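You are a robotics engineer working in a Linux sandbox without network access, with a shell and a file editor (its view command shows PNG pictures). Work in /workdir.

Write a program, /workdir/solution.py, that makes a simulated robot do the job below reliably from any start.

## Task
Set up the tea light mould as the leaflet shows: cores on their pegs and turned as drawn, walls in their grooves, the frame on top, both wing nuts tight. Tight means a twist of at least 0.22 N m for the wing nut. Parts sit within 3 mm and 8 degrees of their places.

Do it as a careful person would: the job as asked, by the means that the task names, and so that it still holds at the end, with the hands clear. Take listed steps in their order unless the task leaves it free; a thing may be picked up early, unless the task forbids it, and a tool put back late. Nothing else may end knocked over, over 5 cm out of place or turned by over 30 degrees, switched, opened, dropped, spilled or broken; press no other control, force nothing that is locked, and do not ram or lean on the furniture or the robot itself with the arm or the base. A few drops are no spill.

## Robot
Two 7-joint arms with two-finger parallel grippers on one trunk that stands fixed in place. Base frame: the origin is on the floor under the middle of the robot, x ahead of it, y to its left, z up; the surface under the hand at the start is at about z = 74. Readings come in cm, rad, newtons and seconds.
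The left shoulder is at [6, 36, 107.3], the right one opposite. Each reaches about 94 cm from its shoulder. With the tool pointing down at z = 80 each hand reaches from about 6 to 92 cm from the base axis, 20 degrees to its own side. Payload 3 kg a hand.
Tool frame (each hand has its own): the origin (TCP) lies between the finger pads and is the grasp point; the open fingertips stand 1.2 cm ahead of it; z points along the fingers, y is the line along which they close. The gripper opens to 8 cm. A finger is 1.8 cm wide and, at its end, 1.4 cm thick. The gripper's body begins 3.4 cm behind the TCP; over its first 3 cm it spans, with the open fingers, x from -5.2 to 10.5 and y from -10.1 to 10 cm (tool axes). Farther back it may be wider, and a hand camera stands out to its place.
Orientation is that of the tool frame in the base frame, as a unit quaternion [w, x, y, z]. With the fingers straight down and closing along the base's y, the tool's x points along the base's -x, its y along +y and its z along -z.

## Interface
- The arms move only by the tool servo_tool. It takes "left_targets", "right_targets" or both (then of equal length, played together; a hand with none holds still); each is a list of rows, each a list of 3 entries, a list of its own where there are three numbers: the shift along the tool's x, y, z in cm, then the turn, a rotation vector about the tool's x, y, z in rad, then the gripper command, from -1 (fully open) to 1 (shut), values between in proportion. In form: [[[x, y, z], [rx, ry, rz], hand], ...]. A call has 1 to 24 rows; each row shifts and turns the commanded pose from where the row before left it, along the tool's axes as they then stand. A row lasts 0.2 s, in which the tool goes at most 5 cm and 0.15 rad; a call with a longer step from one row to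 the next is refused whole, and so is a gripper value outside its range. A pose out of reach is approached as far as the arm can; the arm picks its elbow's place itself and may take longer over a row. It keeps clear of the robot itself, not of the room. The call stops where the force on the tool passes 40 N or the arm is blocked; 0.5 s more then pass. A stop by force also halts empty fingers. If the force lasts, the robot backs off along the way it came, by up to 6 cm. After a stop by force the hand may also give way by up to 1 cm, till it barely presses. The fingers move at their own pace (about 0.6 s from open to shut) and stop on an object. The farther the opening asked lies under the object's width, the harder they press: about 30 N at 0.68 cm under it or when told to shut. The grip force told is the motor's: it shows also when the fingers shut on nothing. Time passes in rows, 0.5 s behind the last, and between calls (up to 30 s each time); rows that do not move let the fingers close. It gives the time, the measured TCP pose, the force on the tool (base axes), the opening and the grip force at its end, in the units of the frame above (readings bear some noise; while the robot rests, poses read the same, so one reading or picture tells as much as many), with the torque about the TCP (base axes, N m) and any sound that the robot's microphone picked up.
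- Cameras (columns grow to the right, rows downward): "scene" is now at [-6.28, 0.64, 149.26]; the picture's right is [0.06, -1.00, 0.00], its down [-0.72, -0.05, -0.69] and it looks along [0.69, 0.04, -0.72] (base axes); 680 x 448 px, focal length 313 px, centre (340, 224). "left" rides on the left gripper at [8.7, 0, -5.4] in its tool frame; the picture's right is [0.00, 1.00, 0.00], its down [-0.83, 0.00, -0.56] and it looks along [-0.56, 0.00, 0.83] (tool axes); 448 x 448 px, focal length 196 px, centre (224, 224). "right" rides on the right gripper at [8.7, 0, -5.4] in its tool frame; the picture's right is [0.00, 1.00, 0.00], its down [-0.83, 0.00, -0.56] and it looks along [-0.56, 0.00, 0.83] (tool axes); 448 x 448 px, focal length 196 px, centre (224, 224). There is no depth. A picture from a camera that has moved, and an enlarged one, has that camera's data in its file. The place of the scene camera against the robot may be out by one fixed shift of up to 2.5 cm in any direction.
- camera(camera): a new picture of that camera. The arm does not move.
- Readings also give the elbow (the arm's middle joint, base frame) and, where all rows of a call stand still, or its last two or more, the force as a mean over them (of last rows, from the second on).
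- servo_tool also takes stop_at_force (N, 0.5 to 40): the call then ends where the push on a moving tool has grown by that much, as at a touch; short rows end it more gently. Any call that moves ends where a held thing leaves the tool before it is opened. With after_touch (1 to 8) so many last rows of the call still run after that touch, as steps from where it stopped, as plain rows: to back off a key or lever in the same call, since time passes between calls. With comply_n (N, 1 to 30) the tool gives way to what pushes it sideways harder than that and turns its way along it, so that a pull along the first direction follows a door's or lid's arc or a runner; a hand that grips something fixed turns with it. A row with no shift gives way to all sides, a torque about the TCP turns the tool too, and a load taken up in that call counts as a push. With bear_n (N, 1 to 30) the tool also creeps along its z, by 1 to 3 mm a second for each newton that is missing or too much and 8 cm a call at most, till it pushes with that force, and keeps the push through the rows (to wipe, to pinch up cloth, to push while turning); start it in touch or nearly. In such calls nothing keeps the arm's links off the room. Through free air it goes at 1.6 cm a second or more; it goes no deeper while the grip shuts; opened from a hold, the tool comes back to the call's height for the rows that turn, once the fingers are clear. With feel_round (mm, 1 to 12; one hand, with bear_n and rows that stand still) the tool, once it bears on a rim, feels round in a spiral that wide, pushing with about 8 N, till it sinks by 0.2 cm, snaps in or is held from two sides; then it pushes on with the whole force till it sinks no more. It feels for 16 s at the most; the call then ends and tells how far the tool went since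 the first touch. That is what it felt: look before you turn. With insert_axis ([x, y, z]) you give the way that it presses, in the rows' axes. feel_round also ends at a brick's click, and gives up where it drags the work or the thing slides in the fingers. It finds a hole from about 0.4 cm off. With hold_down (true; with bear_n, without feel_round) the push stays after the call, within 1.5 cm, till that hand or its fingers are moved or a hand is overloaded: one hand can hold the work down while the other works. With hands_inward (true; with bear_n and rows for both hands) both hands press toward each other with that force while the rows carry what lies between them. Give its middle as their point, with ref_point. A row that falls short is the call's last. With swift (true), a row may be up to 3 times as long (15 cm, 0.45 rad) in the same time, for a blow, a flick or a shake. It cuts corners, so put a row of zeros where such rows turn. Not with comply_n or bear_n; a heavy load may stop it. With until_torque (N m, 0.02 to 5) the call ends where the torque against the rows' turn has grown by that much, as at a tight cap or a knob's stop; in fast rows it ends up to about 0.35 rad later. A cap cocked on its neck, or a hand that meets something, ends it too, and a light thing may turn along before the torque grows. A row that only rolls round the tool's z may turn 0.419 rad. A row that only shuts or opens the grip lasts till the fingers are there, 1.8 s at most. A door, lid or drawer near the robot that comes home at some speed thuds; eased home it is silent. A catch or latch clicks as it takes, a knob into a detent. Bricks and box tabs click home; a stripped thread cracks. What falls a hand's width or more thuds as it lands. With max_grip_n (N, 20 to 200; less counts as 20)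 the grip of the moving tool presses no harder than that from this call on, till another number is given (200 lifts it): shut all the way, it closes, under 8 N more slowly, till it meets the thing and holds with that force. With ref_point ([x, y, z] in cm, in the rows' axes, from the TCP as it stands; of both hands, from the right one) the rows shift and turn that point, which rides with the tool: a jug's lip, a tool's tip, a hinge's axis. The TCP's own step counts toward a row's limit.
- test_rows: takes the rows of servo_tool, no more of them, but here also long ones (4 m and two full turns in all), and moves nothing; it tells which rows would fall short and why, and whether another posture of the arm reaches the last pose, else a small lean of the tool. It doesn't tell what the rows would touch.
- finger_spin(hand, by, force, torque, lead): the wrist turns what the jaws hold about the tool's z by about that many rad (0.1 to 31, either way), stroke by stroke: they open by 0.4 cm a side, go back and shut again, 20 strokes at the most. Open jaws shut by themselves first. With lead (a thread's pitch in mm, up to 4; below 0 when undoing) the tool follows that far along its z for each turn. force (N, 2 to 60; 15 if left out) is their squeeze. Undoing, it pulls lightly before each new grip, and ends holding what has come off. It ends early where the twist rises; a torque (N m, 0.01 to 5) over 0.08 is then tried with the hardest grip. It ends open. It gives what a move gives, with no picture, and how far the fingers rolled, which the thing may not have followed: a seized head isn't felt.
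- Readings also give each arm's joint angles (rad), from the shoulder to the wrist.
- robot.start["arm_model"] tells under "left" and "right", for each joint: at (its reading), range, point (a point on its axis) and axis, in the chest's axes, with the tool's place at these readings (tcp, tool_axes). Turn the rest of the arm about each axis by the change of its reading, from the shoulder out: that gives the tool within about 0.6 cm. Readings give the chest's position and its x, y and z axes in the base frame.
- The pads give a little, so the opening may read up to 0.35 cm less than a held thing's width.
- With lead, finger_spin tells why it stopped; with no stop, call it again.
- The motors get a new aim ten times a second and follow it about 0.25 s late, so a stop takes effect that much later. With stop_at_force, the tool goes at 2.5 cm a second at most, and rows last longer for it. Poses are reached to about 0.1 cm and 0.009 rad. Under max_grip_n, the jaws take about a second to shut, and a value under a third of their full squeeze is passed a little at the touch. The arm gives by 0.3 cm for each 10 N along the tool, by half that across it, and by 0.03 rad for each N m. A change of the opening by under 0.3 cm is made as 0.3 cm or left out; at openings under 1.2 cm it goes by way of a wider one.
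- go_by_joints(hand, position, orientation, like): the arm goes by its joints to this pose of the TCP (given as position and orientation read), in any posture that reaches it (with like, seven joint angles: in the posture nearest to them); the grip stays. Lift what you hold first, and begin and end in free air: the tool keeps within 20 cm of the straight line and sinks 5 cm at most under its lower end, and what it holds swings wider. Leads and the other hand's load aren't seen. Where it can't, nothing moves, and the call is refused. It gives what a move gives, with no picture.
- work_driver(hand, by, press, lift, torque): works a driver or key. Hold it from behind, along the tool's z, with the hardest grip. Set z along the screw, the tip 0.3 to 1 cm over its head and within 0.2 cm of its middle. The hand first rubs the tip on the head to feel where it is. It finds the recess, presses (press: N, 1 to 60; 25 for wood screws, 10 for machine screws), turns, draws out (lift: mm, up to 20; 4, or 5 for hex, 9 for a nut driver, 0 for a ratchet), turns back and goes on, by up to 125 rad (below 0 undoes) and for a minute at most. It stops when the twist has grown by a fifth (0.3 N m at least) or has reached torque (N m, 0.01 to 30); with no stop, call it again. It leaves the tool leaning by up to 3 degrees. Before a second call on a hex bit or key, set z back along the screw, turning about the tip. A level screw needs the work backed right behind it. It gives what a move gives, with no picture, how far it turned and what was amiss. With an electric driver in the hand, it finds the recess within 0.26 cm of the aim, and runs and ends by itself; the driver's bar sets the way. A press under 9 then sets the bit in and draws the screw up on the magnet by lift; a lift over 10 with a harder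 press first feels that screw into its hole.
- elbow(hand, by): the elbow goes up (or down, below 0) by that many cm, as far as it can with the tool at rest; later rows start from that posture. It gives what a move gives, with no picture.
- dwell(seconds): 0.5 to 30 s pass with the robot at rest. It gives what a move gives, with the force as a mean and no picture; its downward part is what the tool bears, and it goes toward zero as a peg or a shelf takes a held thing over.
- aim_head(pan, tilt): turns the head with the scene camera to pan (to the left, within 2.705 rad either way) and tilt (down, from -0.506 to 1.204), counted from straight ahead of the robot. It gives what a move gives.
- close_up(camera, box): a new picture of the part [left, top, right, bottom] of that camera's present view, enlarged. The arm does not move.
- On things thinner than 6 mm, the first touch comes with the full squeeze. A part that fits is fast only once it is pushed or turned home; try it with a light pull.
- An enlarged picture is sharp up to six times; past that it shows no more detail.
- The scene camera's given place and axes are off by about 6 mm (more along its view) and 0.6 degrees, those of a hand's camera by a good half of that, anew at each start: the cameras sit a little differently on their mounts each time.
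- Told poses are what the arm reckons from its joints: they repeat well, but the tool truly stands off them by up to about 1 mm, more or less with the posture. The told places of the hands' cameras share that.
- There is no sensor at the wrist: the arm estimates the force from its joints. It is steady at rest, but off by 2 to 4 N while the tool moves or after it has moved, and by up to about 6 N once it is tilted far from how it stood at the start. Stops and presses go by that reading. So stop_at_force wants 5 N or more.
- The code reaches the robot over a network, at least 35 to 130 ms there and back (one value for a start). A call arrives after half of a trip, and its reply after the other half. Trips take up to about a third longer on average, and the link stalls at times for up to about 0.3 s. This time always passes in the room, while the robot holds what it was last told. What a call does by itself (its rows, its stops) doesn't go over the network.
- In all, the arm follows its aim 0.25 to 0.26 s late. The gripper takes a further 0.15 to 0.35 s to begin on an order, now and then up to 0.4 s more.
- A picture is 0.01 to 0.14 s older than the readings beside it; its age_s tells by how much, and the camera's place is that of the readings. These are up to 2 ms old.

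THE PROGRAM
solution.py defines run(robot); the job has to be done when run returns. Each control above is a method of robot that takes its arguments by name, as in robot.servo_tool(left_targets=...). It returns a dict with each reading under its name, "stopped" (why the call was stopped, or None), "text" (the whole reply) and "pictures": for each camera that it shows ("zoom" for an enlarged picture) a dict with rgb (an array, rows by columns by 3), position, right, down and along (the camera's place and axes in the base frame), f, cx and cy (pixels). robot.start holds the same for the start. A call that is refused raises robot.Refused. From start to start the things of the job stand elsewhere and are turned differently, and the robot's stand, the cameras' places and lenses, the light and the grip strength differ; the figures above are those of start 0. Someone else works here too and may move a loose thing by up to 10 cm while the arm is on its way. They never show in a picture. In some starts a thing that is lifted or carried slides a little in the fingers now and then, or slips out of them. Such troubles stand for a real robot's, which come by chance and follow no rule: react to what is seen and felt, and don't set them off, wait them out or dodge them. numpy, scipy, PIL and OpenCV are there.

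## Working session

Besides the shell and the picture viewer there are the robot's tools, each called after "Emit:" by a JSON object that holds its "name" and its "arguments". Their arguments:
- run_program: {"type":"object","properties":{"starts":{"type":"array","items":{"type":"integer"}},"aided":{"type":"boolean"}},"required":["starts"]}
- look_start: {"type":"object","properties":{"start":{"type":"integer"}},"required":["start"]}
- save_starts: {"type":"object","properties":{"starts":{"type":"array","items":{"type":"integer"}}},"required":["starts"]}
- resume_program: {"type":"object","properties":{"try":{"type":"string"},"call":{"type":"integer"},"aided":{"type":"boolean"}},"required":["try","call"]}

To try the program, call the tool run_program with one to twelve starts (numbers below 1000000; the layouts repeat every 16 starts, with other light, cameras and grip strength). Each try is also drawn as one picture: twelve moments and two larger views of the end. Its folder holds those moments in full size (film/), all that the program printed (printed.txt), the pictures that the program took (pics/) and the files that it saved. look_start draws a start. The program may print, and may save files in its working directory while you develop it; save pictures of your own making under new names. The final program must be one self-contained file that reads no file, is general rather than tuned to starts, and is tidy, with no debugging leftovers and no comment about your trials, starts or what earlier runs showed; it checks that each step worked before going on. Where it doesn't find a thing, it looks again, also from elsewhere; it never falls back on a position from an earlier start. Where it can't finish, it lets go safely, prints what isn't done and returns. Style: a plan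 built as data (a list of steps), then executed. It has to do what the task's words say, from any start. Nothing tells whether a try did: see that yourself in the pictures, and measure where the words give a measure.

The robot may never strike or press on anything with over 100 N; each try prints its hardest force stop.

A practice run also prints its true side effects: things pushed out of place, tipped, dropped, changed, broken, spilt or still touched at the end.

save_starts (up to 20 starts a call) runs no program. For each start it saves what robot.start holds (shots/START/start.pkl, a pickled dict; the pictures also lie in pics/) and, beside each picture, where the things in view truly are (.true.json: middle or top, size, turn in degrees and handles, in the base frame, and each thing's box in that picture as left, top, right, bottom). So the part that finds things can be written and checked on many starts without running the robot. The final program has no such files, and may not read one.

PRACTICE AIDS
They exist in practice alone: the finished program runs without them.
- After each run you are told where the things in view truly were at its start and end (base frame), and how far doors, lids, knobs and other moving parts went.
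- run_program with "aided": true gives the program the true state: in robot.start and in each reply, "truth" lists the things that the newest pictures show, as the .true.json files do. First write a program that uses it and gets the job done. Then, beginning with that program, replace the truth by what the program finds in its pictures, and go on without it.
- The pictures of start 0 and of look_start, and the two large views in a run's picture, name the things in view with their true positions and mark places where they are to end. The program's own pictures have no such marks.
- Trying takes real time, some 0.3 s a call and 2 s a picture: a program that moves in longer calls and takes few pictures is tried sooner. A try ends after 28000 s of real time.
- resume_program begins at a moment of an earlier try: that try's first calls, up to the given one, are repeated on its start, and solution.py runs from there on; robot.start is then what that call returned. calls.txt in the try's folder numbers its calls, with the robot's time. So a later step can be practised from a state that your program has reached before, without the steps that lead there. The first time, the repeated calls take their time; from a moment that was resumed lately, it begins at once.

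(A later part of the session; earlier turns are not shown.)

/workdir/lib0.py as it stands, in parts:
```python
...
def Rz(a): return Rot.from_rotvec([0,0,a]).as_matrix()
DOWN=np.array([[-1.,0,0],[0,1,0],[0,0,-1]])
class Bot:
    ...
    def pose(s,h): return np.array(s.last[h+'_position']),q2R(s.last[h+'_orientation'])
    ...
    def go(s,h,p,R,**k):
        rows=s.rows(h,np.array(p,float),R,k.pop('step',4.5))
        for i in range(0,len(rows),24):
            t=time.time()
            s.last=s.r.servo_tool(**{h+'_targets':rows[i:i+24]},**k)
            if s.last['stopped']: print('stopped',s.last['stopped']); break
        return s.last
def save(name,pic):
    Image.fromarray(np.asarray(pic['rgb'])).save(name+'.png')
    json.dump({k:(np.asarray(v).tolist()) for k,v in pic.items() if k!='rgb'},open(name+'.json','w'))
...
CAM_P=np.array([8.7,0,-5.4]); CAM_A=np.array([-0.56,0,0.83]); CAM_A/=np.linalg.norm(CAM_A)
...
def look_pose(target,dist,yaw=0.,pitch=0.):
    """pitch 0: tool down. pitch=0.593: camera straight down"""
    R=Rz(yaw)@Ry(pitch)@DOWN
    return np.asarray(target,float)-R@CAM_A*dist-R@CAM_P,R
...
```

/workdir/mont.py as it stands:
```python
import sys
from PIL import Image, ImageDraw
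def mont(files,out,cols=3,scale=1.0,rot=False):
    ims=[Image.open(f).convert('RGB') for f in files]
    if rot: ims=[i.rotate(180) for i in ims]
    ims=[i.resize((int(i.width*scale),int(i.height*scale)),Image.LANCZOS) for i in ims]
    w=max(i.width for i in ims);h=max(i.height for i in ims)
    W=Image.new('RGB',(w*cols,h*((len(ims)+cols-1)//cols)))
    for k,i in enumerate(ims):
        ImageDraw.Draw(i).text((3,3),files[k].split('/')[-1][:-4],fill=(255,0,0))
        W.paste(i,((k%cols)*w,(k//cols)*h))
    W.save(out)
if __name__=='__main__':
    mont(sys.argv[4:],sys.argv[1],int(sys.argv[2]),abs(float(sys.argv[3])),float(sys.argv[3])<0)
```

Emit:
{"name": "run_program", "arguments": {"starts": [10,11,12,13,14,15], "aided": true}}

```text
start 10: the program ran to its end; ended at 20 s after 14 calls; force stops 0; side effects: none; picture: runs/007_start10/film.png
truly, at the start (base frame, cm): mould base middle [65.8, 17.2, 78.8], turned 113.0 degrees; star core middle [51.5, -6.7, 76.1], turned 166.0 degrees; heart core middle [42.6, 38.5, 76.1], turned 46.0 degrees; hexagon core middle [57.4, -17.9, 76.1], turned 85.0 degrees; grooved wall middle [57.2, 42.8, 77.0], turned 4.0 degrees; grooved wall middle [71.0, -24.0, 77.0], turned -120.0 degrees; cross wall middle [50.3, 50.0, 76.8], turned 124.0 degrees; cross wall middle [58.7, 49.4, 76.8], turned -146.0 degrees; cross wall middle [65.5, -3.4, 76.8], turned 178.0 degrees; cross wall middle [40.0, -19.5, 76.0], turned -10.0 degrees; clamp frame middle [43.6, 13.3, 75.3], turned -99.0 degrees; wing nut middle [42.0, 43.5, 75.5], turned -167.0 degrees; wing nut middle [58.0, -24.3, 75.5], turned 41.0 degrees; work board middle [57.3, 11.3, 74.4], turned -86.0 degrees; mould leaflet middle [92.1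, 3.7, 87.3], turned -92.0 degrees
truly, at the end (base frame, cm): mould base middle [65.8, 17.2, 78.8], turned 113.0 degrees; star core middle [51.5, -6.7, 76.1], turned 166.0 degrees; heart core middle [42.6, 38.5, 76.1], turned 46.0 degrees; hexagon core middle [57.4, -17.9, 76.1], turned 85.0 degrees; grooved wall middle [57.2, 42.8, 77.0], turned 4.0 degrees; grooved wall middle [71.0, -24.0, 77.0], turned -120.0 degrees; cross wall middle [50.3, 50.0, 76.8], turned 124.0 degrees; cross wall middle [58.7, 49.4, 76.8], turned -146.0 degrees; cross wall middle [65.5, -3.4, 76.8], turned 178.0 degrees; cross wall middle [40.0, -19.5, 76.0], turned -10.0 degrees; clamp frame middle [43.6, 13.3, 75.3], turned -99.0 degrees; wing nut middle [42.0, 43.5, 75.5], turned -167.0 degrees; wing nut middle [58.0, -24.3, 75.5], turned 41.0 degrees

start 11: the program ran to its end; ended at 21 s after 14 calls; force stops 0; side effects: none; picture: runs/007_start11/film.png
truly, at the start (base frame, cm): mould base middle [69.0, -0.2, 78.8], turned -83.0 degrees; star core middle [54.8, -23.4, 76.1], turned -22.0 degrees; heart core middle [64.9, 22.8, 76.1], turned -108.0 degrees; hexagon core middle [79.4, -10.1, 76.1], turned 120.0 degrees; grooved wall middle [72.3, 36.8, 77.0], turned -43.0 degrees; grooved wall middle [64.2, -29.1, 77.0], turned -118.0 degrees; cross wall middle [51.6, 16.0, 76.8], turned -124.0 degrees; cross wall middle [77.8, 14.3, 76.8], turned -14.0 degrees; cross wall middle [81.8, 4.4, 76.8], turned 13.0 degrees; cross wall middle [84.5, -20.1, 76.8], turned -144.0 degrees; clamp frame middle [56.4, -3.1, 75.3], turned -88.0 degrees; wing nut middle [48.5, 22.4, 74.6], turned -173.0 degrees; wing nut middle [74.0, -33.5, 75.5], turned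 154.0 degrees; work board middle [68.1, -2.8, 74.4], turned -88.0 degrees
truly, at the end (base frame, cm): mould base middle [69.0, -0.2, 78.8], turned -83.0 degrees; star core middle [54.8, -23.4, 76.1], turned -22.0 degrees; heart core middle [64.9, 22.8, 76.1], turned -108.0 degrees; hexagon core middle [79.4, -10.1, 76.1], turned 120.0 degrees; grooved wall middle [72.3, 36.8, 77.0], turned -43.0 degrees; grooved wall middle [64.2, -29.1, 77.0], turned -118.0 degrees; cross wall middle [51.6, 16.0, 76.8], turned -124.0 degrees; cross wall middle [77.8, 14.3, 76.8], turned -14.0 degrees; cross wall middle [81.8, 4.4, 76.8], turned 13.0 degrees; cross wall middle [84.5, -20.1, 76.8], turned -144.0 degrees; clamp frame middle [56.4, -3.1, 75.3], turned -88.0 degrees; wing nut middle [48.5, 22.4, 74.6], turned -173.0 degrees; wing nut middle [74.0, -33.5, 75.5], turned 154.0 degrees

start 12: the program ran to its end; ended at 18 s after 14 calls; force stops 0; side effects: none; picture: runs/007_start12/film.png
truly, at the start (base frame, cm): mould base middle [51.8, 10.8, 78.8], turned -86.0 degrees; star core middle [38.6, -13.1, 76.1], turned 5.0 degrees; heart core middle [49.0, 28.3, 76.1], turned 118.0 degrees; hexagon core middle [52.8, -31.3, 75.9], turned 43.0 degrees; grooved wall middle [44.5, 42.2, 77.0], turned -177.0 degrees; grooved wall middle [59.5, -9.7, 77.0], turned 17.0 degrees; cross wall middle [61.2, 37.1, 76.8], turned -46.0 degrees; cross wall middle [61.1, 52.0, 76.8], turned 132.0 degrees; cross wall middle [67.6, 10.2, 76.8], turned 160.0 degrees; cross wall middle [62.2, 2.7, 76.8], turned 63.0 degrees; clamp frame middle [40.0, 10.1, 75.3], turned -86.0 degrees; wing nut middle [35.0, 36.4, 75.5], turned 34.0 degrees; wing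 nut middle [63.5, -16.0, 75.5], turned -133.0 degrees; work board middle [51.8, 10.8, 74.4], turned -86.0 degrees
truly, at the end (base frame, cm): mould base middle [51.8, 10.8, 78.8], turned -86.0 degrees; star core middle [38.6, -13.1, 76.1], turned 5.0 degrees; heart core middle [49.0, 28.3, 76.1], turned 118.0 degrees; hexagon core middle [52.8, -31.3, 75.9], turned 43.0 degrees; grooved wall middle [44.5, 42.2, 77.0], turned -177.0 degrees; grooved wall middle [59.5, -9.7, 77.0], turned 17.0 degrees; cross wall middle [61.2, 37.1, 76.8], turned -46.0 degrees; cross wall middle [61.1, 52.0, 76.8], turned 132.0 degrees; cross wall middle [67.6, 10.2, 76.8], turned 160.0 degrees; cross wall middle [62.2, 2.7, 76.8], turned 63.0 degrees; clamp frame middle [40.0, 10.1, 75.3], turned -86.0 degrees; wing nut middle [35.0, 36.4, 75.5], turned 34.0 degrees; wing nut middle [63.5, -16.0, 75.5], turned -133.0 degrees

start 13: the program ran to its end; ended at 18 s after 14 calls; force stops 0; side effects: none; picture: runs/007_start13/film.png
truly, at the start (base frame, cm): mould base middle [53.7, -3.1, 78.8], turned -82.0 degrees; star core middle [50.7, -38.1, 76.1], turned 69.0 degrees; heart core middle [33.6, 29.2, 76.1], turned -10.0 degrees; hexagon core middle [63.2, -26.2, 76.1], turned 0.0 degrees; grooved wall middle [47.3, 36.6, 77.0], turned -32.0 degrees; grooved wall middle [43.9, -40.3, 77.0], turned -78.0 degrees; cross wall middle [64.3, 20.9, 76.8], turned 14.0 degrees; cross wall middle [53.8, 18.2, 76.8], turned -149.0 degrees; cross wall middle [65.7, -12.8, 76.8], turned 43.0 degrees; cross wall middle [56.8, -27.7, 76.8], turned -69.0 degrees; clamp frame middle [37.4, 5.2, 75.3], turned -97.0 degrees; wing nut middle [47.8, 21.8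, 75.5], turned -115.0 degrees; wing nut middle [66.4, -21.6, 75.5], turned 176.0 degrees; mould leaflet middle [86.5, 9.2, 87.3], turned -77.0 degrees; work board middle [50.1, 0.2, 74.4], turned -90.0 degrees
truly, at the end (base frame, cm): mould base middle [53.7, -3.1, 78.8], turned -82.0 degrees; star core middle [50.7, -38.1, 76.1], turned 69.0 degrees; heart core middle [33.6, 29.2, 76.1], turned -10.0 degrees; hexagon core middle [63.2, -26.2, 76.1], turned 0.0 degrees; grooved wall middle [47.3, 36.6, 77.0], turned -32.0 degrees; grooved wall middle [43.9, -40.3, 77.0], turned -78.0 degrees; cross wall middle [64.3, 20.9, 76.8], turned 14.0 degrees; cross wall middle [53.8, 18.2, 76.8], turned -149.0 degrees; cross wall middle [65.7, -12.8, 76.8], turned 43.0 degrees; cross wall middle [56.8, -27.7, 76.8], turned -69.0 degrees; clamp frame middle [37.4, 5.2, 75.3], turned -97.0 degrees; wing nut middle [47.8, 21.8, 75.5], turned -115.0 degrees; wing nut middle [66.4, -21.6, 75.5], turned 176.0 degrees

start 14: the program ran to its end; ended at 18 s after 14 calls; force stops 0; side effects: none; picture: runs/007_start14/film.png
truly, at the start (base frame, cm): mould base middle [47.3, -9.3, 78.8], turned 87.0 degrees; star core middle [57.1, 4.4, 76.1], turned 151.0 degrees; heart core middle [40.8, 23.2, 76.1], turned 96.0 degrees; hexagon core middle [57.7, -8.3, 76.1], turned 113.0 degrees; grooved wall middle [45.4, 42.1, 77.0], turned 33.0 degrees; grooved wall middle [56.2, -33.8, 77.0], turned -81.0 degrees; cross wall middle [57.3, 40.4, 76.8], turned 175.0 degrees; cross wall middle [60.5, 18.7, 76.8], turned 129.0 degrees; cross wall middle [45.6, -28.9, 76.8], turned 116.0 degrees; cross wall middle [38.8, -35.0, 76.8], turned -151.0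 degrees; clamp frame middle [34.8, 3.9, 75.3], turned -91.0 degrees; wing nut middle [59.3, 29.0, 75.5], turned 113.0 degrees; wing nut middle [64.3, -12.8, 74.7], turned -132.0 degrees; mould leaflet middle [79.0, 15.0, 87.3], turned -82.0 degrees; work board middle [46.6, 3.6, 74.4], turned -91.0 degrees
truly, at the end (base frame, cm): mould base middle [47.3, -9.3, 78.8], turned 87.0 degrees; star core middle [57.1, 4.4, 76.1], turned 151.0 degrees; heart core middle [40.8, 23.2, 76.1], turned 96.0 degrees; hexagon core middle [57.7, -8.3, 76.1], turned 113.0 degrees; grooved wall middle [45.4, 42.1, 77.0], turned 33.0 degrees; grooved wall middle [56.2, -33.8, 77.0], turned -81.0 degrees; cross wall middle [57.3, 40.4, 76.8], turned 175.0 degrees; cross wall middle [60.5, 18.7, 76.8], turned 129.0 degrees; cross wall middle [45.6, -28.9, 76.8], turned 116.0 degrees; cross wall middle [38.8, -35.0, 76.8], turned -151.0 degrees; clamp frame middle [34.8, 3.9, 75.3], turned -91.0 degrees; wing nut middle [59.3, 29.0, 75.5], turned 113.0 degrees; wing nut middle [64.3, -12.8, 74.7], turned -132.0 degrees

start 15: the program ran to its end; ended at 20 s after 14 calls; force stops 0; side effects: none; picture: runs/007_start15/film.png
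truly, at the start (base frame, cm): mould base middle [61.6, 4.3, 78.8], turned -92.0 degrees; star core middle [44.5, -26.2, 76.1], turned 20.0 degrees; heart core middle [62.9, 43.0, 76.1], turned 148.0 degrees; hexagon core middle [57.1, -19.6, 76.1], turned -65.0 degrees; grooved wall middle [71.2, 30.0, 77.0], turned -165.0 degrees; grooved wall middle [62.8, -35.8, 77.0], turned 103.0 degrees; cross wall middle [71.5, 2.5, 76.8], turned -177.0 degrees; cross wall middle [78.0, 0.5, 76.8], turned -8.0 degrees; cross wall middle [74.0, -6.9, 76.8], turned -120.0 degrees; cross wall middle [73.3, -30.1, 76.8], turned 37.0 degrees; clamp frame middle [49.8, 4.7, 75.3], turned -92.0 degrees; wing nut middle [54.1, 27.8, 75.5], turned 53.0 degrees; wing nut middle [79.1, -15.8, 74.7], turned 157.0 degrees; work board middle [61.6, 4.3, 74.4], turned -92.0 degrees; mould leaflet middle [94.3, 7.9, 87.3], turned -93.0 degrees
truly, at the end (base frame, cm): mould base middle [61.6, 4.3, 78.8], turned -92.0 degrees; star core middle [44.5, -26.2, 76.1], turned 20.0 degrees; heart core middle [62.9, 43.0, 76.1], turned 148.0 degrees; hexagon core middle [57.1, -19.6, 76.1], turned -65.0 degrees; grooved wall middle [71.2, 30.0, 77.0], turned -165.0 degrees; grooved wall middle [62.8, -35.8, 77.0], turned 103.0 degrees; cross wall middle [71.5, 2.5, 76.8], turned -177.0 degrees; cross wall middle [78.0, 0.5, 76.8], turned -8.0 degrees; cross wall middle [74.0, -6.9, 76.8], turned -120.0 degrees; cross wall middle [73.3, -30.1, 76.8], turned 37.0 degrees; clamp frame middle [49.8, 4.7, 75.3], turned -92.0 degrees; wing nut middle [54.1, 27.8, 75.5], turned 53.0 degrees; wing nut middle [79.1, -15.8, 74.7], turned 157.0 degrees
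```

```bash
cd /workdir; mkdir -p survey; for d in runs/00[567]_start*; do s=${d##*start}; ln -sfn ../$d survey/$s; done
cat > dv.py <<'E'
import json,numpy as np,cv2
from PIL import Image
def load(n):
    d={k:(np.array(v) if isinstance(v,list) else v) for k,v in json.load(open(n+'.json')).items()}
    d['rgb']=np.array(Image.open(n+'.png').convert('RGB')); return d
def proj(pic,P):
    d=np.asarray(P,float)-pic['position']
    z=d@pic['along']
    return np.stack([pic['cx']+pic['f']*(d@pic['right'])/z,pic['cy']+pic['f']*(d@pic['down'])/z],-1)
def back(pic,uv,z):
    uv=np.asarray(uv,float)
    d=pic['along']+((uv[...,:1]-pic['cx'])*pic['right']+(uv[...,1:]-pic['cy'])*pic['down'])/pic['f']
    return pic['position']+d*((z-pic['position'][2])/d[...,2:])
def tile(ims,cols,out):
    h=max(i.shape[0] for i in ims);w=max(i.shape[1] for i in ims)
    W=np.zeros((h*((len(ims)+cols-1)//cols),w*cols,3),np.uint8)
    for k,i in enumerate(ims):
        if i.ndim==2: i=np.dstack([i]*3)
        W[(k//cols)*h:(k//cols)*h+i.shape[0],(k%cols)*w:(k%cols)*w+i.shape[1]]=i
    Image.fromarray(W).save(out)
E
python3 - <<'E'
from dv import *
ims=[]
for s in range(16):
    p=load(f'survey/{s}/leaf'); rgb=p['rgb']; hsv=cv2.cvtColor(rgb,cv2.COLOR_RGB2HSV)
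    m=((hsv[...,0]<13)&(hsv[...,0]>3)&(hsv[...,1]>150)&(hsv[...,2]>90)).astype(np.uint8)
    n,l,st,c=cv2.connectedComponentsWithStats(m)
    k=max([i for i in range(1,n) if st[i,4]>15 and c[i,1]<400 and c[i,0]<640 and c[i,1]>200],key=lambda i:c[i,0])
    x,y=c[k].astype(int); ims.append(cv2.resize(rgb[y-42:y+18,max(0,x-50):x+50],(400,240),interpolation=cv2.INTER_CUBIC))
tile(ims,4,'pics/a.png')
E
```

```text
(no output)
```

View /workdir/pics/a.png

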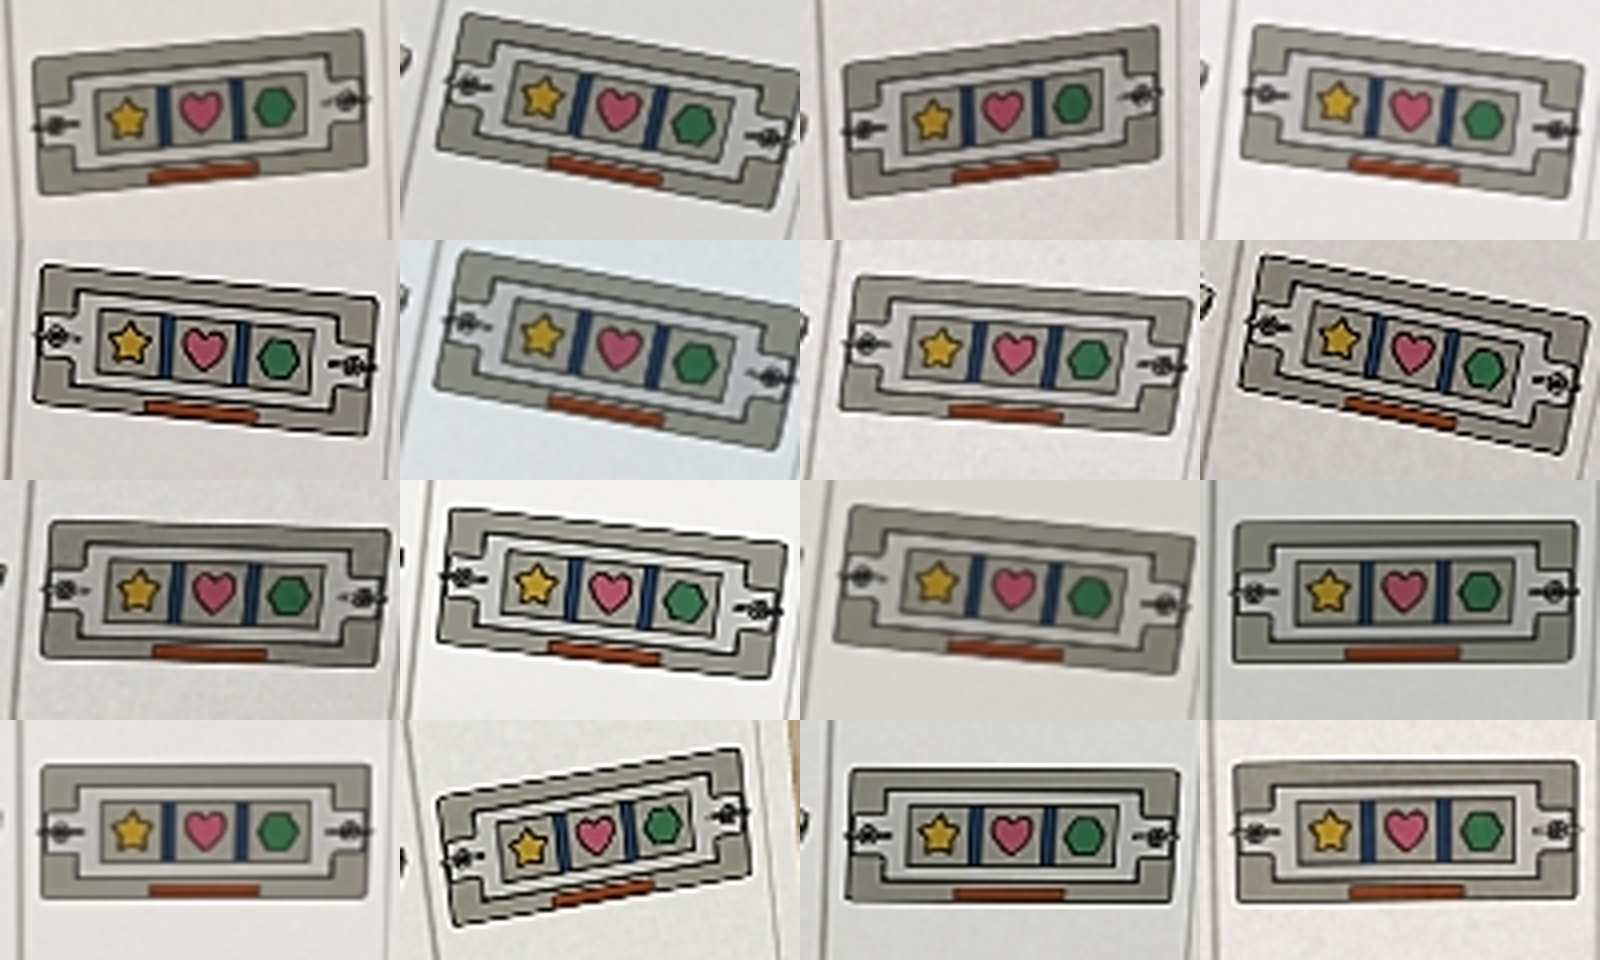

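```bash
cd /workdir
cat lib0.py > solution.py; cat >> solution.py <<'E'
TH={'base':[54.8,3.0,76.0],'frame':[43.0,2.9,75.8],'cross':[58.1,21.5,76.8],'wall':[49.0,41.9,77.0],'heart':[66.1,20.1,76.1],'hex':[42.6,-21.6,76.1],'star':[65.2,-0.7,76.1],'nut':[66.0,29.6,75.5]}
def zbox(robot,h,P,r):
    b=robot._b; p,R=b.pose(h)
    A=R@CAM_A; rt=R[:,1]; dn=np.cross(A,rt)
    pic=dict(position=p+R@CAM_P,along=A,right=rt,down=dn,f=196.1,cx=224,cy=224)
    u,v=proj(pic,P); half=min(224,max(38,196*r/((np.array(P)-pic['position'])@A)))
    u=min(max(u,half),448-half); v=min(max(v,half),448-half)
    return robot.close_up(camera=h,box=[int(u-half),int(v-half),int(u+half),int(v+half)])['pictures']['zoom']
def run(robot):
    b=Bot(robot); robot._b=b
    b.go('right',[40,-36,110],DOWN)
    print(robot.test_rows(left_targets=[[[0,0,10],[0,0,0],-1],[[-60,0,0],[0,0,0],-1]]))
    def view(name,P,dist,yaw,pitch,r,extra=()):
        p,R=look_pose(P,dist,yaw,pitch)
        p0,R0=b.pose('left')
        b.go('left',[p0[0],p0[1],max(p0[2],95)],R0)
        b.go('left',[p[0],p[1],max(p[2],95)],R); b.go('left',p,R)
        print(name,np.round(p,2),b.last['left_position'],b.last['left_joint angles'])
        save(name,zbox(robot,'left',P,r))
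        for k,(Q,rr) in enumerate(extra): save(f'{name}_{k}',zbox(robot,'left',Q,rr))
    B=np.array(TH['base'])
    ex=[(B+[0,y,0],7) for y in (9,0,-9)]
    for k,(yaw,pitch,d) in enumerate([(0,0.593,22),(0,-0.2,24),(1.57,0.3,24),(-1.3,0.3,24),(2.4,0.0,25),(-2.6,0.0,25)]):
        view(f'base{k}',B,d,yaw,pitch,15,ex)
    view('frame0',TH['frame'],22,0,0.593,15,[(np.array(TH['frame'])+[0,y,0],6) for y in (9,-9)])
    for n in ('cross','heart','star','nut'):
        view(n+'0',TH[n],19,0,0.593,3.5)
        view(n+'1',TH[n],19,0.5,-0.2,3.5)
        view(n+'2',TH[n],19,-1.2,-0.2,3.5)
    W=np.array(TH['wall']); u=np.array([np.cos(np.radians(144)),np.sin(np.radians(144)),0])
    ex=[(W+u*s+[0,0,1],4.5) for s in (7.5,0,-7.5)]
    view('wall0',W,22,np.radians(54),0.593,12,ex)
    view('wall1',W,22,np.radians(54),-0.2,12,ex)
    view('wall2',W,22,np.radians(-126),-0.2,12,ex)
E
```

```text
(no output)
```

Emit:
{"name": "run_program", "arguments": {"starts": [3]}}

```text
start 3: the program ran to its end; ended at 121 s after 119 calls; force stops 0; side effects: none; picture: runs/008_start3/film.png
truly, at the start (base frame, cm): mould base middle [54.8, 3.0, 78.8], turned -90.0 degrees; star core middle [65.2, -0.7, 76.1], turned -21.0 degrees; heart core middle [66.1, 20.1, 76.1], turned -89.0 degrees; hexagon core middle [42.6, -21.6, 76.1], turned 159.0 degrees; grooved wall middle [49.0, 41.9, 77.0], turned 144.0 degrees; grooved wall middle [56.5, -37.1, 77.0], turned 19.0 degrees; cross wall middle [61.0, 37.6, 76.8], turned -149.0 degrees; cross wall middle [58.1, 21.5, 76.8], turned 105.0 degrees; cross wall middle [49.6, -15.2, 76.8], turned -35.0 degrees; cross wall middle [70.0, -6.1, 76.8], turned -88.0 degrees; clamp frame middle [43.0, 2.9, 75.3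], turned -90.0 degrees; wing nut middle [66.0, 29.6, 75.5], turned 1.0 degrees; wing nut middle [57.9, -17.5, 75.5], turned -121.0 degrees; work board middle [54.8, 3.0, 74.4], turned -90.0 degrees; mould leaflet middle [91.9, 9.4, 87.3], turned -100.0 degrees
truly, at the end (base frame, cm): mould base middle [54.8, 3.0, 78.8], turned -90.0 degrees; star core middle [65.2, -0.7, 76.1], turned -21.0 degrees; heart core middle [66.1, 20.1, 76.1], turned -89.0 degrees; hexagon core middle [42.6, -21.6, 76.1], turned 159.0 degrees; grooved wall middle [49.0, 41.9, 77.0], turned 144.0 degrees; grooved wall middle [56.5, -37.1, 77.0], turned 19.0 degrees; cross wall middle [61.0, 37.6, 76.8], turned -149.0 degrees; cross wall middle [58.1, 21.5, 76.8], turned 105.0 degrees; cross wall middle [49.6, -15.2, 76.8], turned -35.0 degrees; cross wall middle [70.0, -6.1, 76.8], turned -88.0 degrees; clamp frame middle [43.0, 2.9, 75.3], turned -90.0 degrees; wing nut middle [66.0, 29.6, 75.5], turned 1.0 degrees; wing nut middle [57.9, -17.5, 75.5], turned -121.0 degrees
{'stopped': None, 'text': 'left hand would fall short: row 2 (row 2: the arm is stretched; short by 36.5 cm and 0.0 rad; no clear posture reaches the last pose from here)', 'left hand would fall short': 'row 2 (row 2: the arm is stretched; short by 36.5 cm and 0.0 rad; no clear posture reaches the last pose from here)', 'pictures': {}}
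base0 [58.98  3.   88.66] [58.85, 2.87, 88.63] [0.326, 0.789, 0.206, 1.363, 0.131, 1.527, 0.469]
base1 [47.29  3.   89.27] [47.31, 2.92, 89.36] [0.503, 0.19, 0.169, 2.391, -0.379, 0.433, 0.998]
base2 [54.8   2.77 91.24] [54.89, 2.8, 91.24] [0.422, 0.297, 0.145, 2.169, 0.403, 0.557, 1.799]
base3 [54.74  3.22 91.24] [54.71, 3.28, 91.33] [0.321, 0.461, 0.356, 1.852, -0.37, 1.134, -0.431]
base4 [58.7  -0.57 91.32] [58.71, -0.52, 91.33] [-0.063, 0.604, 0.75, 1.831, -0.508, 0.908, -2.965]
base5 [59.33  5.72 91.32] [59.33, 5.67, 91.48] [-0.009, 0.45, 0.559, 1.96, -0.319, 0.815, -1.876]
frame0 [47.18  2.9  88.46] [47.14, 2.96, 88.41] [0.325, 0.497, 0.272, 1.881, 0.197, 1.297, 0.485]
cross0 [62.29 21.5  86.46] [62.3, 21.58, 86.48] [0.12, 0.716, 0.117, 1.529, 0.044, 1.484, 0.211]
cross1 [54.64 19.61 86.56] [54.6, 19.52, 86.55] [0.274, 0.227, 0.045, 2.428, -0.41, 0.38, 1.192]
cross2 [56.67 25.18 86.56] [56.63, 25.12, 86.6] [0.115, 0.239, 0.087, 2.396, 0.356, 0.428, -1.323]
heart0 [70.29 20.1  85.76] [70.23, 20.08, 85.72] [0.227, 1.075, -0.044, 0.899, 0.152, 1.759, 0.173]
heart1 [62.64 18.21 85.86] [62.64, 18.26, 85.92] [0.522, 0.417, -0.204, 2.159, -0.147, 0.442, 0.974]
heart2 [64.67 23.78 85.86] [64.79, 23.79, 85.85] [0.105, 0.433, 0.084, 2.108, 0.281, 0.508, -1.253]
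star0 [69.39 -0.7  85.76] [68.43, 3.23, 94.65] [0.417, 1.21, 0.042, 0.421, 0.141, 1.955, 0.258]
star1 [61.74 -2.59 85.86] [61.71, -2.63, 85.91] [0.846, 0.639, -0.234, 1.765, -0.07, 0.679, 1.216]
star2 [63.77  2.98 85.86] [63.76, 2.87, 85.88] [0.353, 0.579, 0.162, 1.881, 0.089, 0.539, -0.787]
nut0 [70.19 29.6  85.16] [70.15, 29.61, 85.24] [0.15, 0.991, -0.115, 1.065, 0.133, 1.688, 0.033]
nut1 [62.54 27.71 85.26] [62.51, 27.73, 85.32] [0.435, 0.384, -0.269, 2.255, -0.068, 0.363, 0.75]
nut2 [64.57 33.28 85.26] [64.5, 33.21, 85.28] [0.061, 0.421, -0.033, 2.131, 0.384, 0.545, -1.492]
wall0 [51.46 45.29 89.66] [51.48, 45.36, 89.61] [0.0, 0.309, -0.337, 2.14, 0.442, 1.264, 0.339]
wall1 [45.42 36.98 88.87] [45.32, 36.96, 88.9] [-0.014, -0.117, -0.021, 2.803, -0.456, 0.365, 1.325]
wall2 [52.58 46.82 88.87] [52.56, 46.93, 88.87] [0.702, 0.298, -0.962, 2.334, 0.497, 0.862, -2.822]
```

```bash
cd /workdir; P=runs/008_start3; python3 mont.py pics/a.png 4 -1 $P/cross[012].png $P/heart0.png $P/nut[012].png $P/star1.png $P/wall0_[01].png $P/wall[12]_0.png
```

```text
(no output)
```

View /workdir/pics/a.png

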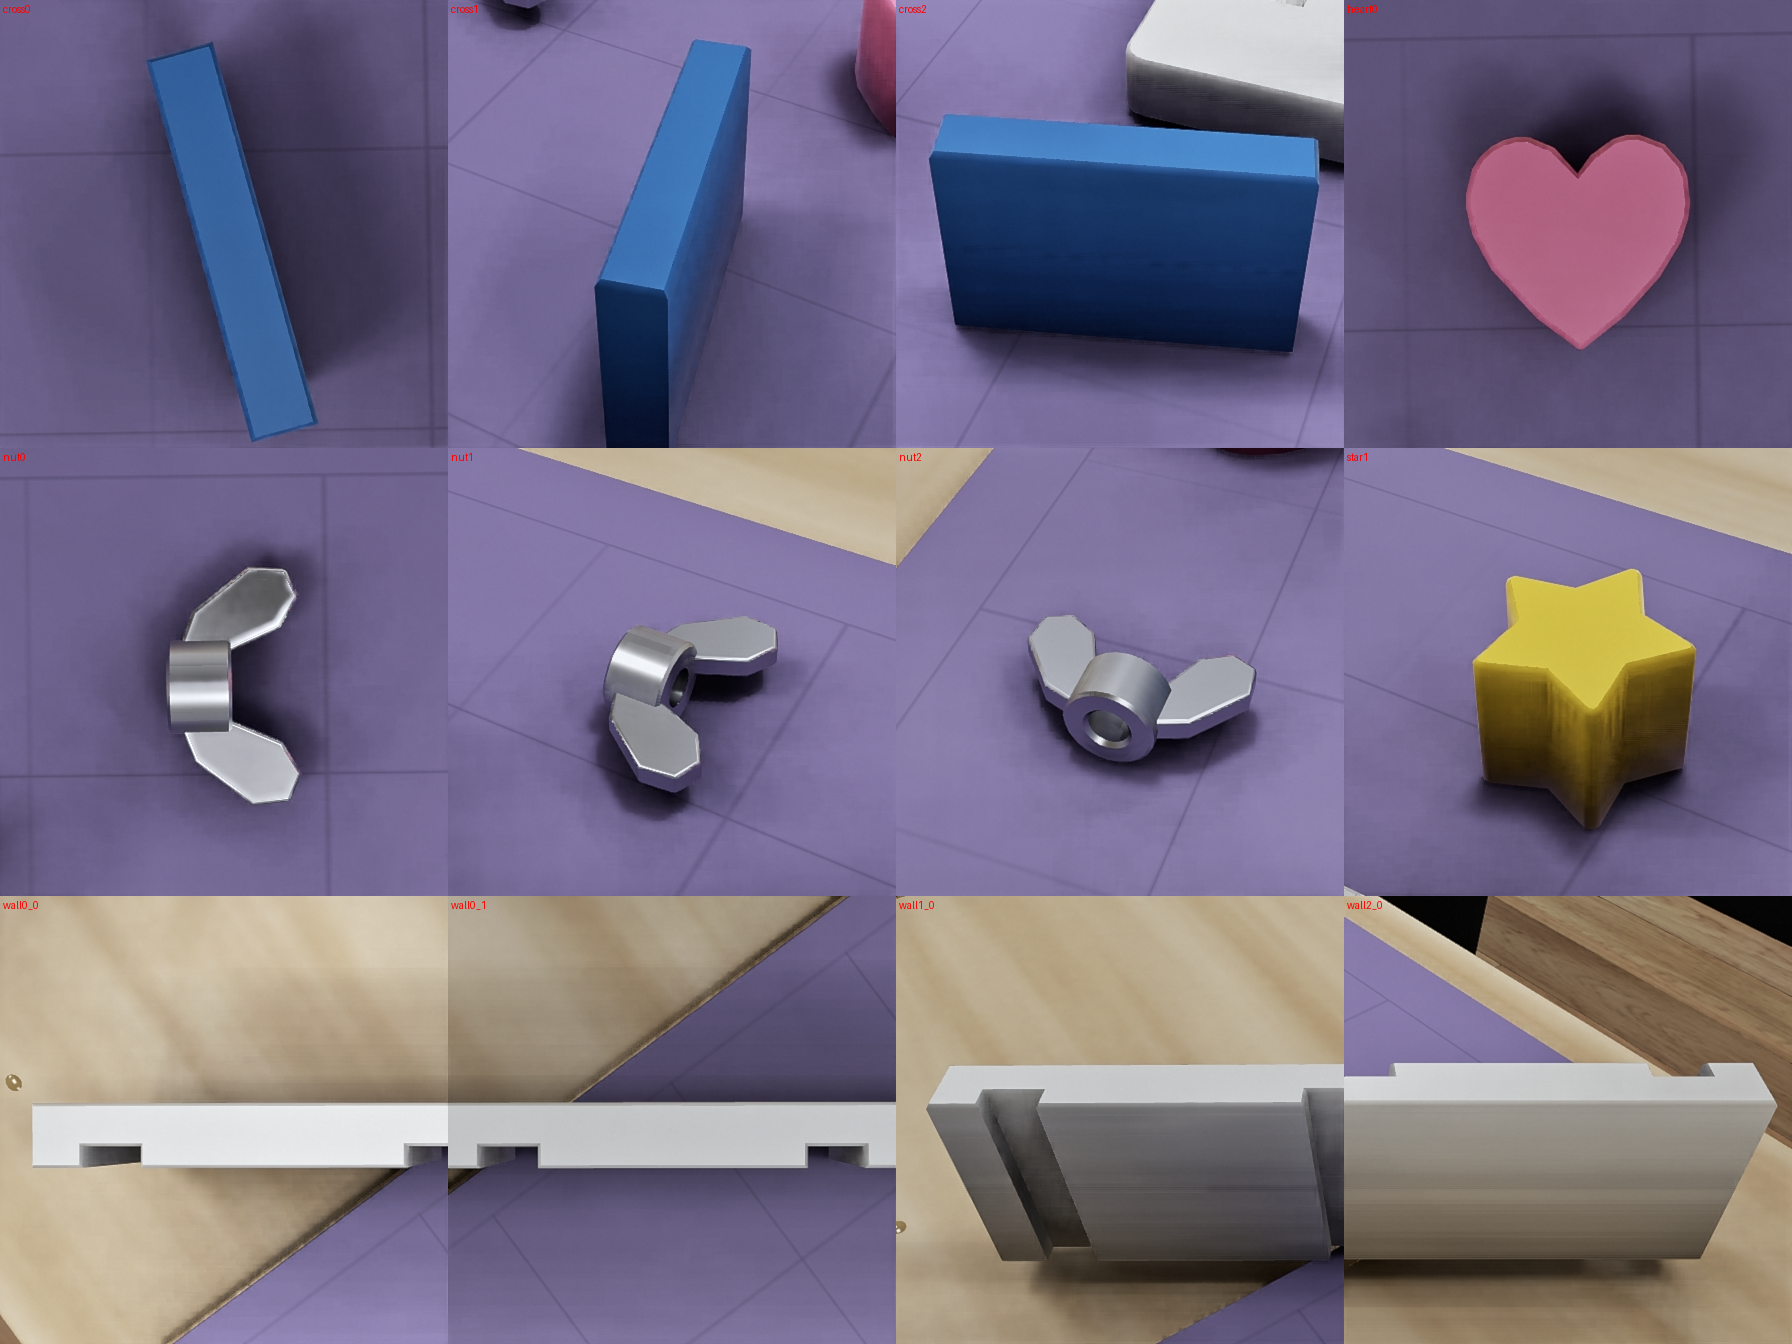

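```bash
cd /workdir; cat >> lib0.py <<'E'
def Rx(a): return Rot.from_rotvec([a,0,0]).as_matrix()
def zbox(b,h,P,r):
    p,R=b.pose(h)
    A=R@CAM_A; rt=R[:,1]; dn=np.cross(A,rt)
    pic=dict(position=p+R@CAM_P,along=A,right=rt,down=dn,f=196.1,cx=224,cy=224)
    u,v=proj(pic,P); half=min(224,max(38,196*r/((np.array(P)-pic['position'])@A)))
    u=min(max(u,half),448-half); v=min(max(v,half),448-half)
    return b.r.close_up(camera=h,box=[int(u-half),int(v-half),int(u+half),int(v+half)])['pictures']['zoom']
def grip(b,h,g,**k):
    b.grip[h]=g
    b.last=b.r.servo_tool(**{h+'_targets':[[[0,0,0],[0,0,0],g]]*3},**k)
    print('grip',h,b.last[h+'_finger_gap'],b.last[h+'_grasp_force'],b.last[h+'_force'],b.last['stopped'])
def gapcmd(w): return 1-w/4
E
cat lib0.py > solution.py; cat >> solution.py <<'E'
def run(robot):
    b=Bot(robot)
    Rv=Rx(1.0)@Rz(np.pi/2)@DOWN   # right hand looks toward +y
    def show(name,h,P,yaw,w,r=2.5):
        o='right' if h=='left' else 'left'; sg=1 if h=='left' else -1
        Rv=Rx(sg*0.9)@Rz(sg*np.pi/2)@DOWN
        b.go(o,[48,-sg*18,102],Rv)
        R=Rz(np.radians(yaw))@DOWN; P=np.array(P)
        b.grip[h]=gapcmd(w)
        b.go(h,[P[0],P[1],92],R); b.go(h,P,R,step=2.5); grip(b,h,1)
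        b.go(h,[P[0],P[1],92],R)
        save(name+'_held',robot.camera(camera=h)['pictures'][h])
        save(name+'_heldz',zbox(b,h,[P[0],P[1],91.5],3))
        b.go(h,[50,sg*18,104],DOWN)
        b.go(h,[48,sg*5,104],Rx(-sg*1.2)@DOWN)
        print(b.last[h+'_joint angles'],b.last[o+'_joint angles'],b.last[h+'_position'],b.last[h+'_force'],b.last[h+'_finger_gap'])
        p,Rr=b.pose(h)
        save(name+'_under',zbox(b,o,p+Rr[:,2]*1.5,r))
        json.dump([p.tolist(),Rr.tolist()],open(name+'_pose.json','w'))
        if name=='star':
            robot.camera(camera=o); robot.camera(camera='scene')
        b.go(h,[50,sg*18,104],DOWN)
        b.go(h,[P[0],P[1],92],R); b.go(h,P+[0,0,0.1],R,step=2.5); grip(b,h,gapcmd(w))
        b.go(h,[P[0],P[1],100],R)
        b.go(h,[45,sg*25,105],DOWN)
    show('star','left',[65.2,-0.7,76.7],-21,5)
    show('heart','left',[66.1,20.1,76.7],-89+90,5)
    show('cross','left',[58.1,21.5,77.8],15,3,3.5)
    show('wall','left',[49.0,41.9,78.2],144-180,3,11)
    show('hex','right',[42.6,-21.6,76.7],159-180,5)
E
```

```text
(no output)
```

Emit:
{"name": "run_program", "arguments": {"starts": [3]}}

```text
start 3: the program ran to its end; ended at 122 s after 82 calls; force stops 1, the hardest at 40 N; side effects: none; picture: runs/009_start3/film.png
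truly, at the start (base frame, cm): mould base middle [54.8, 3.0, 78.8], turned -90.0 degrees; star core middle [65.2, -0.7, 76.1], turned -21.0 degrees; heart core middle [66.1, 20.1, 76.1], turned -89.0 degrees; hexagon core middle [42.6, -21.6, 76.1], turned 159.0 degrees; grooved wall middle [49.0, 41.9, 77.0], turned 144.0 degrees; grooved wall middle [56.5, -37.1, 77.0], turned 19.0 degrees; cross wall middle [61.0, 37.6, 76.8], turned -149.0 degrees; cross wall middle [58.1, 21.5, 76.8], turned 105.0 degrees; cross wall middle [49.6, -15.2, 76.8], turned -35.0 degrees; cross wall middle [70.0, -6.1, 76.8], turned -88.0 degrees; clamp frame middle [43.0, 2.9, 75.3], turned -90.0 degrees; wing nut middle [66.0, 29.6, 75.5], turned 1.0 degrees; wing nut middle [57.9, -17.5, 75.5], turned -121.0 degrees; work board middle [54.8, 3.0, 74.4], turned -90.0 degrees; mould leaflet middle [91.9, 9.4, 87.3], turned -100.0 degrees
truly, at the end (base frame, cm): mould base middle [54.8, 3.0, 78.8], turned -90.0 degrees; star core middle [65.2, -0.6, 76.2], turned -21.0 degrees; heart core middle [66.0, 20.1, 76.1], turned -89.0 degrees; hexagon core middle [42.7, -21.6, 76.1], turned 159.0 degrees; grooved wall middle [48.9, 41.9, 77.1], turned 144.0 degrees; grooved wall middle [56.5, -37.1, 77.0], turned 19.0 degrees; cross wall middle [61.0, 37.6, 76.8], turned -149.0 degrees; cross wall middle [58.4, 21.4, 76.8], turned 113.0 degrees; cross wall middle [49.6, -15.2, 76.8], turned -35.0 degrees; cross wall middle [70.0, -6.1, 76.8], turned -88.0 degrees; clamp frame middle [43.0, 2.9, 75.3], turned -90.0 degrees; wing nut middle [57.9, -17.5, 75.5], turned -121.0 degrees; work board middle [54.8, 3.0, 74.4], turned -90.0 degrees
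grip left 3.15 41.3 [-0.3, -0.2, 0.4] None
[0.452, -0.079, -0.08, 2.464, 1.569, 1.045, -0.752] [0.717, -0.234, -0.557, 2.557, 1.042, 0.93, -2.126] [48.04, 5.08, 104.1] [0.3, 1.7, 1.5] 3.14
grip left 5.04 0.0 [0.2, 0.8, -0.4] None
grip left 3.3 41.3 [0.0, 1.7, -0.6] None
[0.445, -0.079, -0.075, 2.468, 1.571, 1.052, -0.752] [0.716, -0.234, -0.552, 2.557, 1.037, 0.925, -2.121] [47.86, 5.08, 104.03] [1.2, 0.8, 0.5] 3.3
grip left 5.0 0.1 [0.8, 0.6, -0.4] None
grip left 1.0 41.1 [0.3, 0.7, -1.2] None
stopped stopped in row 4 (left hand): the held thing left the tool; the commanded pose is now the measured one
[0.419, -0.073, -0.044, 2.459, 1.571, 1.047, -0.752] [0.714, -0.236, -0.553, 2.557, 1.042, 0.93, -2.128] [48.09, 4.9, 104.03] [0.7, 2.6, 0.1] 0.0
stopped stopped in row 6 (left hand): the force on the tool passed its limit at 40 N (the readings are from after the stop); the commanded pose is now the measured one
grip left 3.0 0.1 [-0.5, -0.2, 0.0] None
grip left 1.2 41.0 [-0.1, -0.2, 0.5] None
[0.476, -0.073, -0.103, 2.463, 1.566, 1.047, -0.745] [0.714, -0.236, -0.553, 2.557, 1.044, 0.93, -2.128] [47.98, 4.98, 103.95] [0.7, 1.6, 0.2] 1.2
grip left 3.0 0.1 [-0.4, 0.3, -0.6] None
grip right 2.94 41.0 [-1.4, 0.1, -1.2] None
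[0.208, -0.075, 0.164, 2.463, 1.587, 1.061, -0.756] [1.133, -0.354, -0.953, 2.573, 0.894, 0.81, -2.04] [48.09, -4.93, 104.04] [-1.5, -2.0, 0.7] 2.94
grip right 5.04 0.1 [-2.5, 0.9, -1.9] None
```

```bash
cd /workdir; P=runs/009_start3; python3 mont.py pics/a.png 4 0.9 $P/{star,heart,hex,cross}_under.png $P/{star,heart,hex,cross}_heldz.png $P/wall_{under,held,heldz}.png $P/star_held.png
```

```text
(no output)
```

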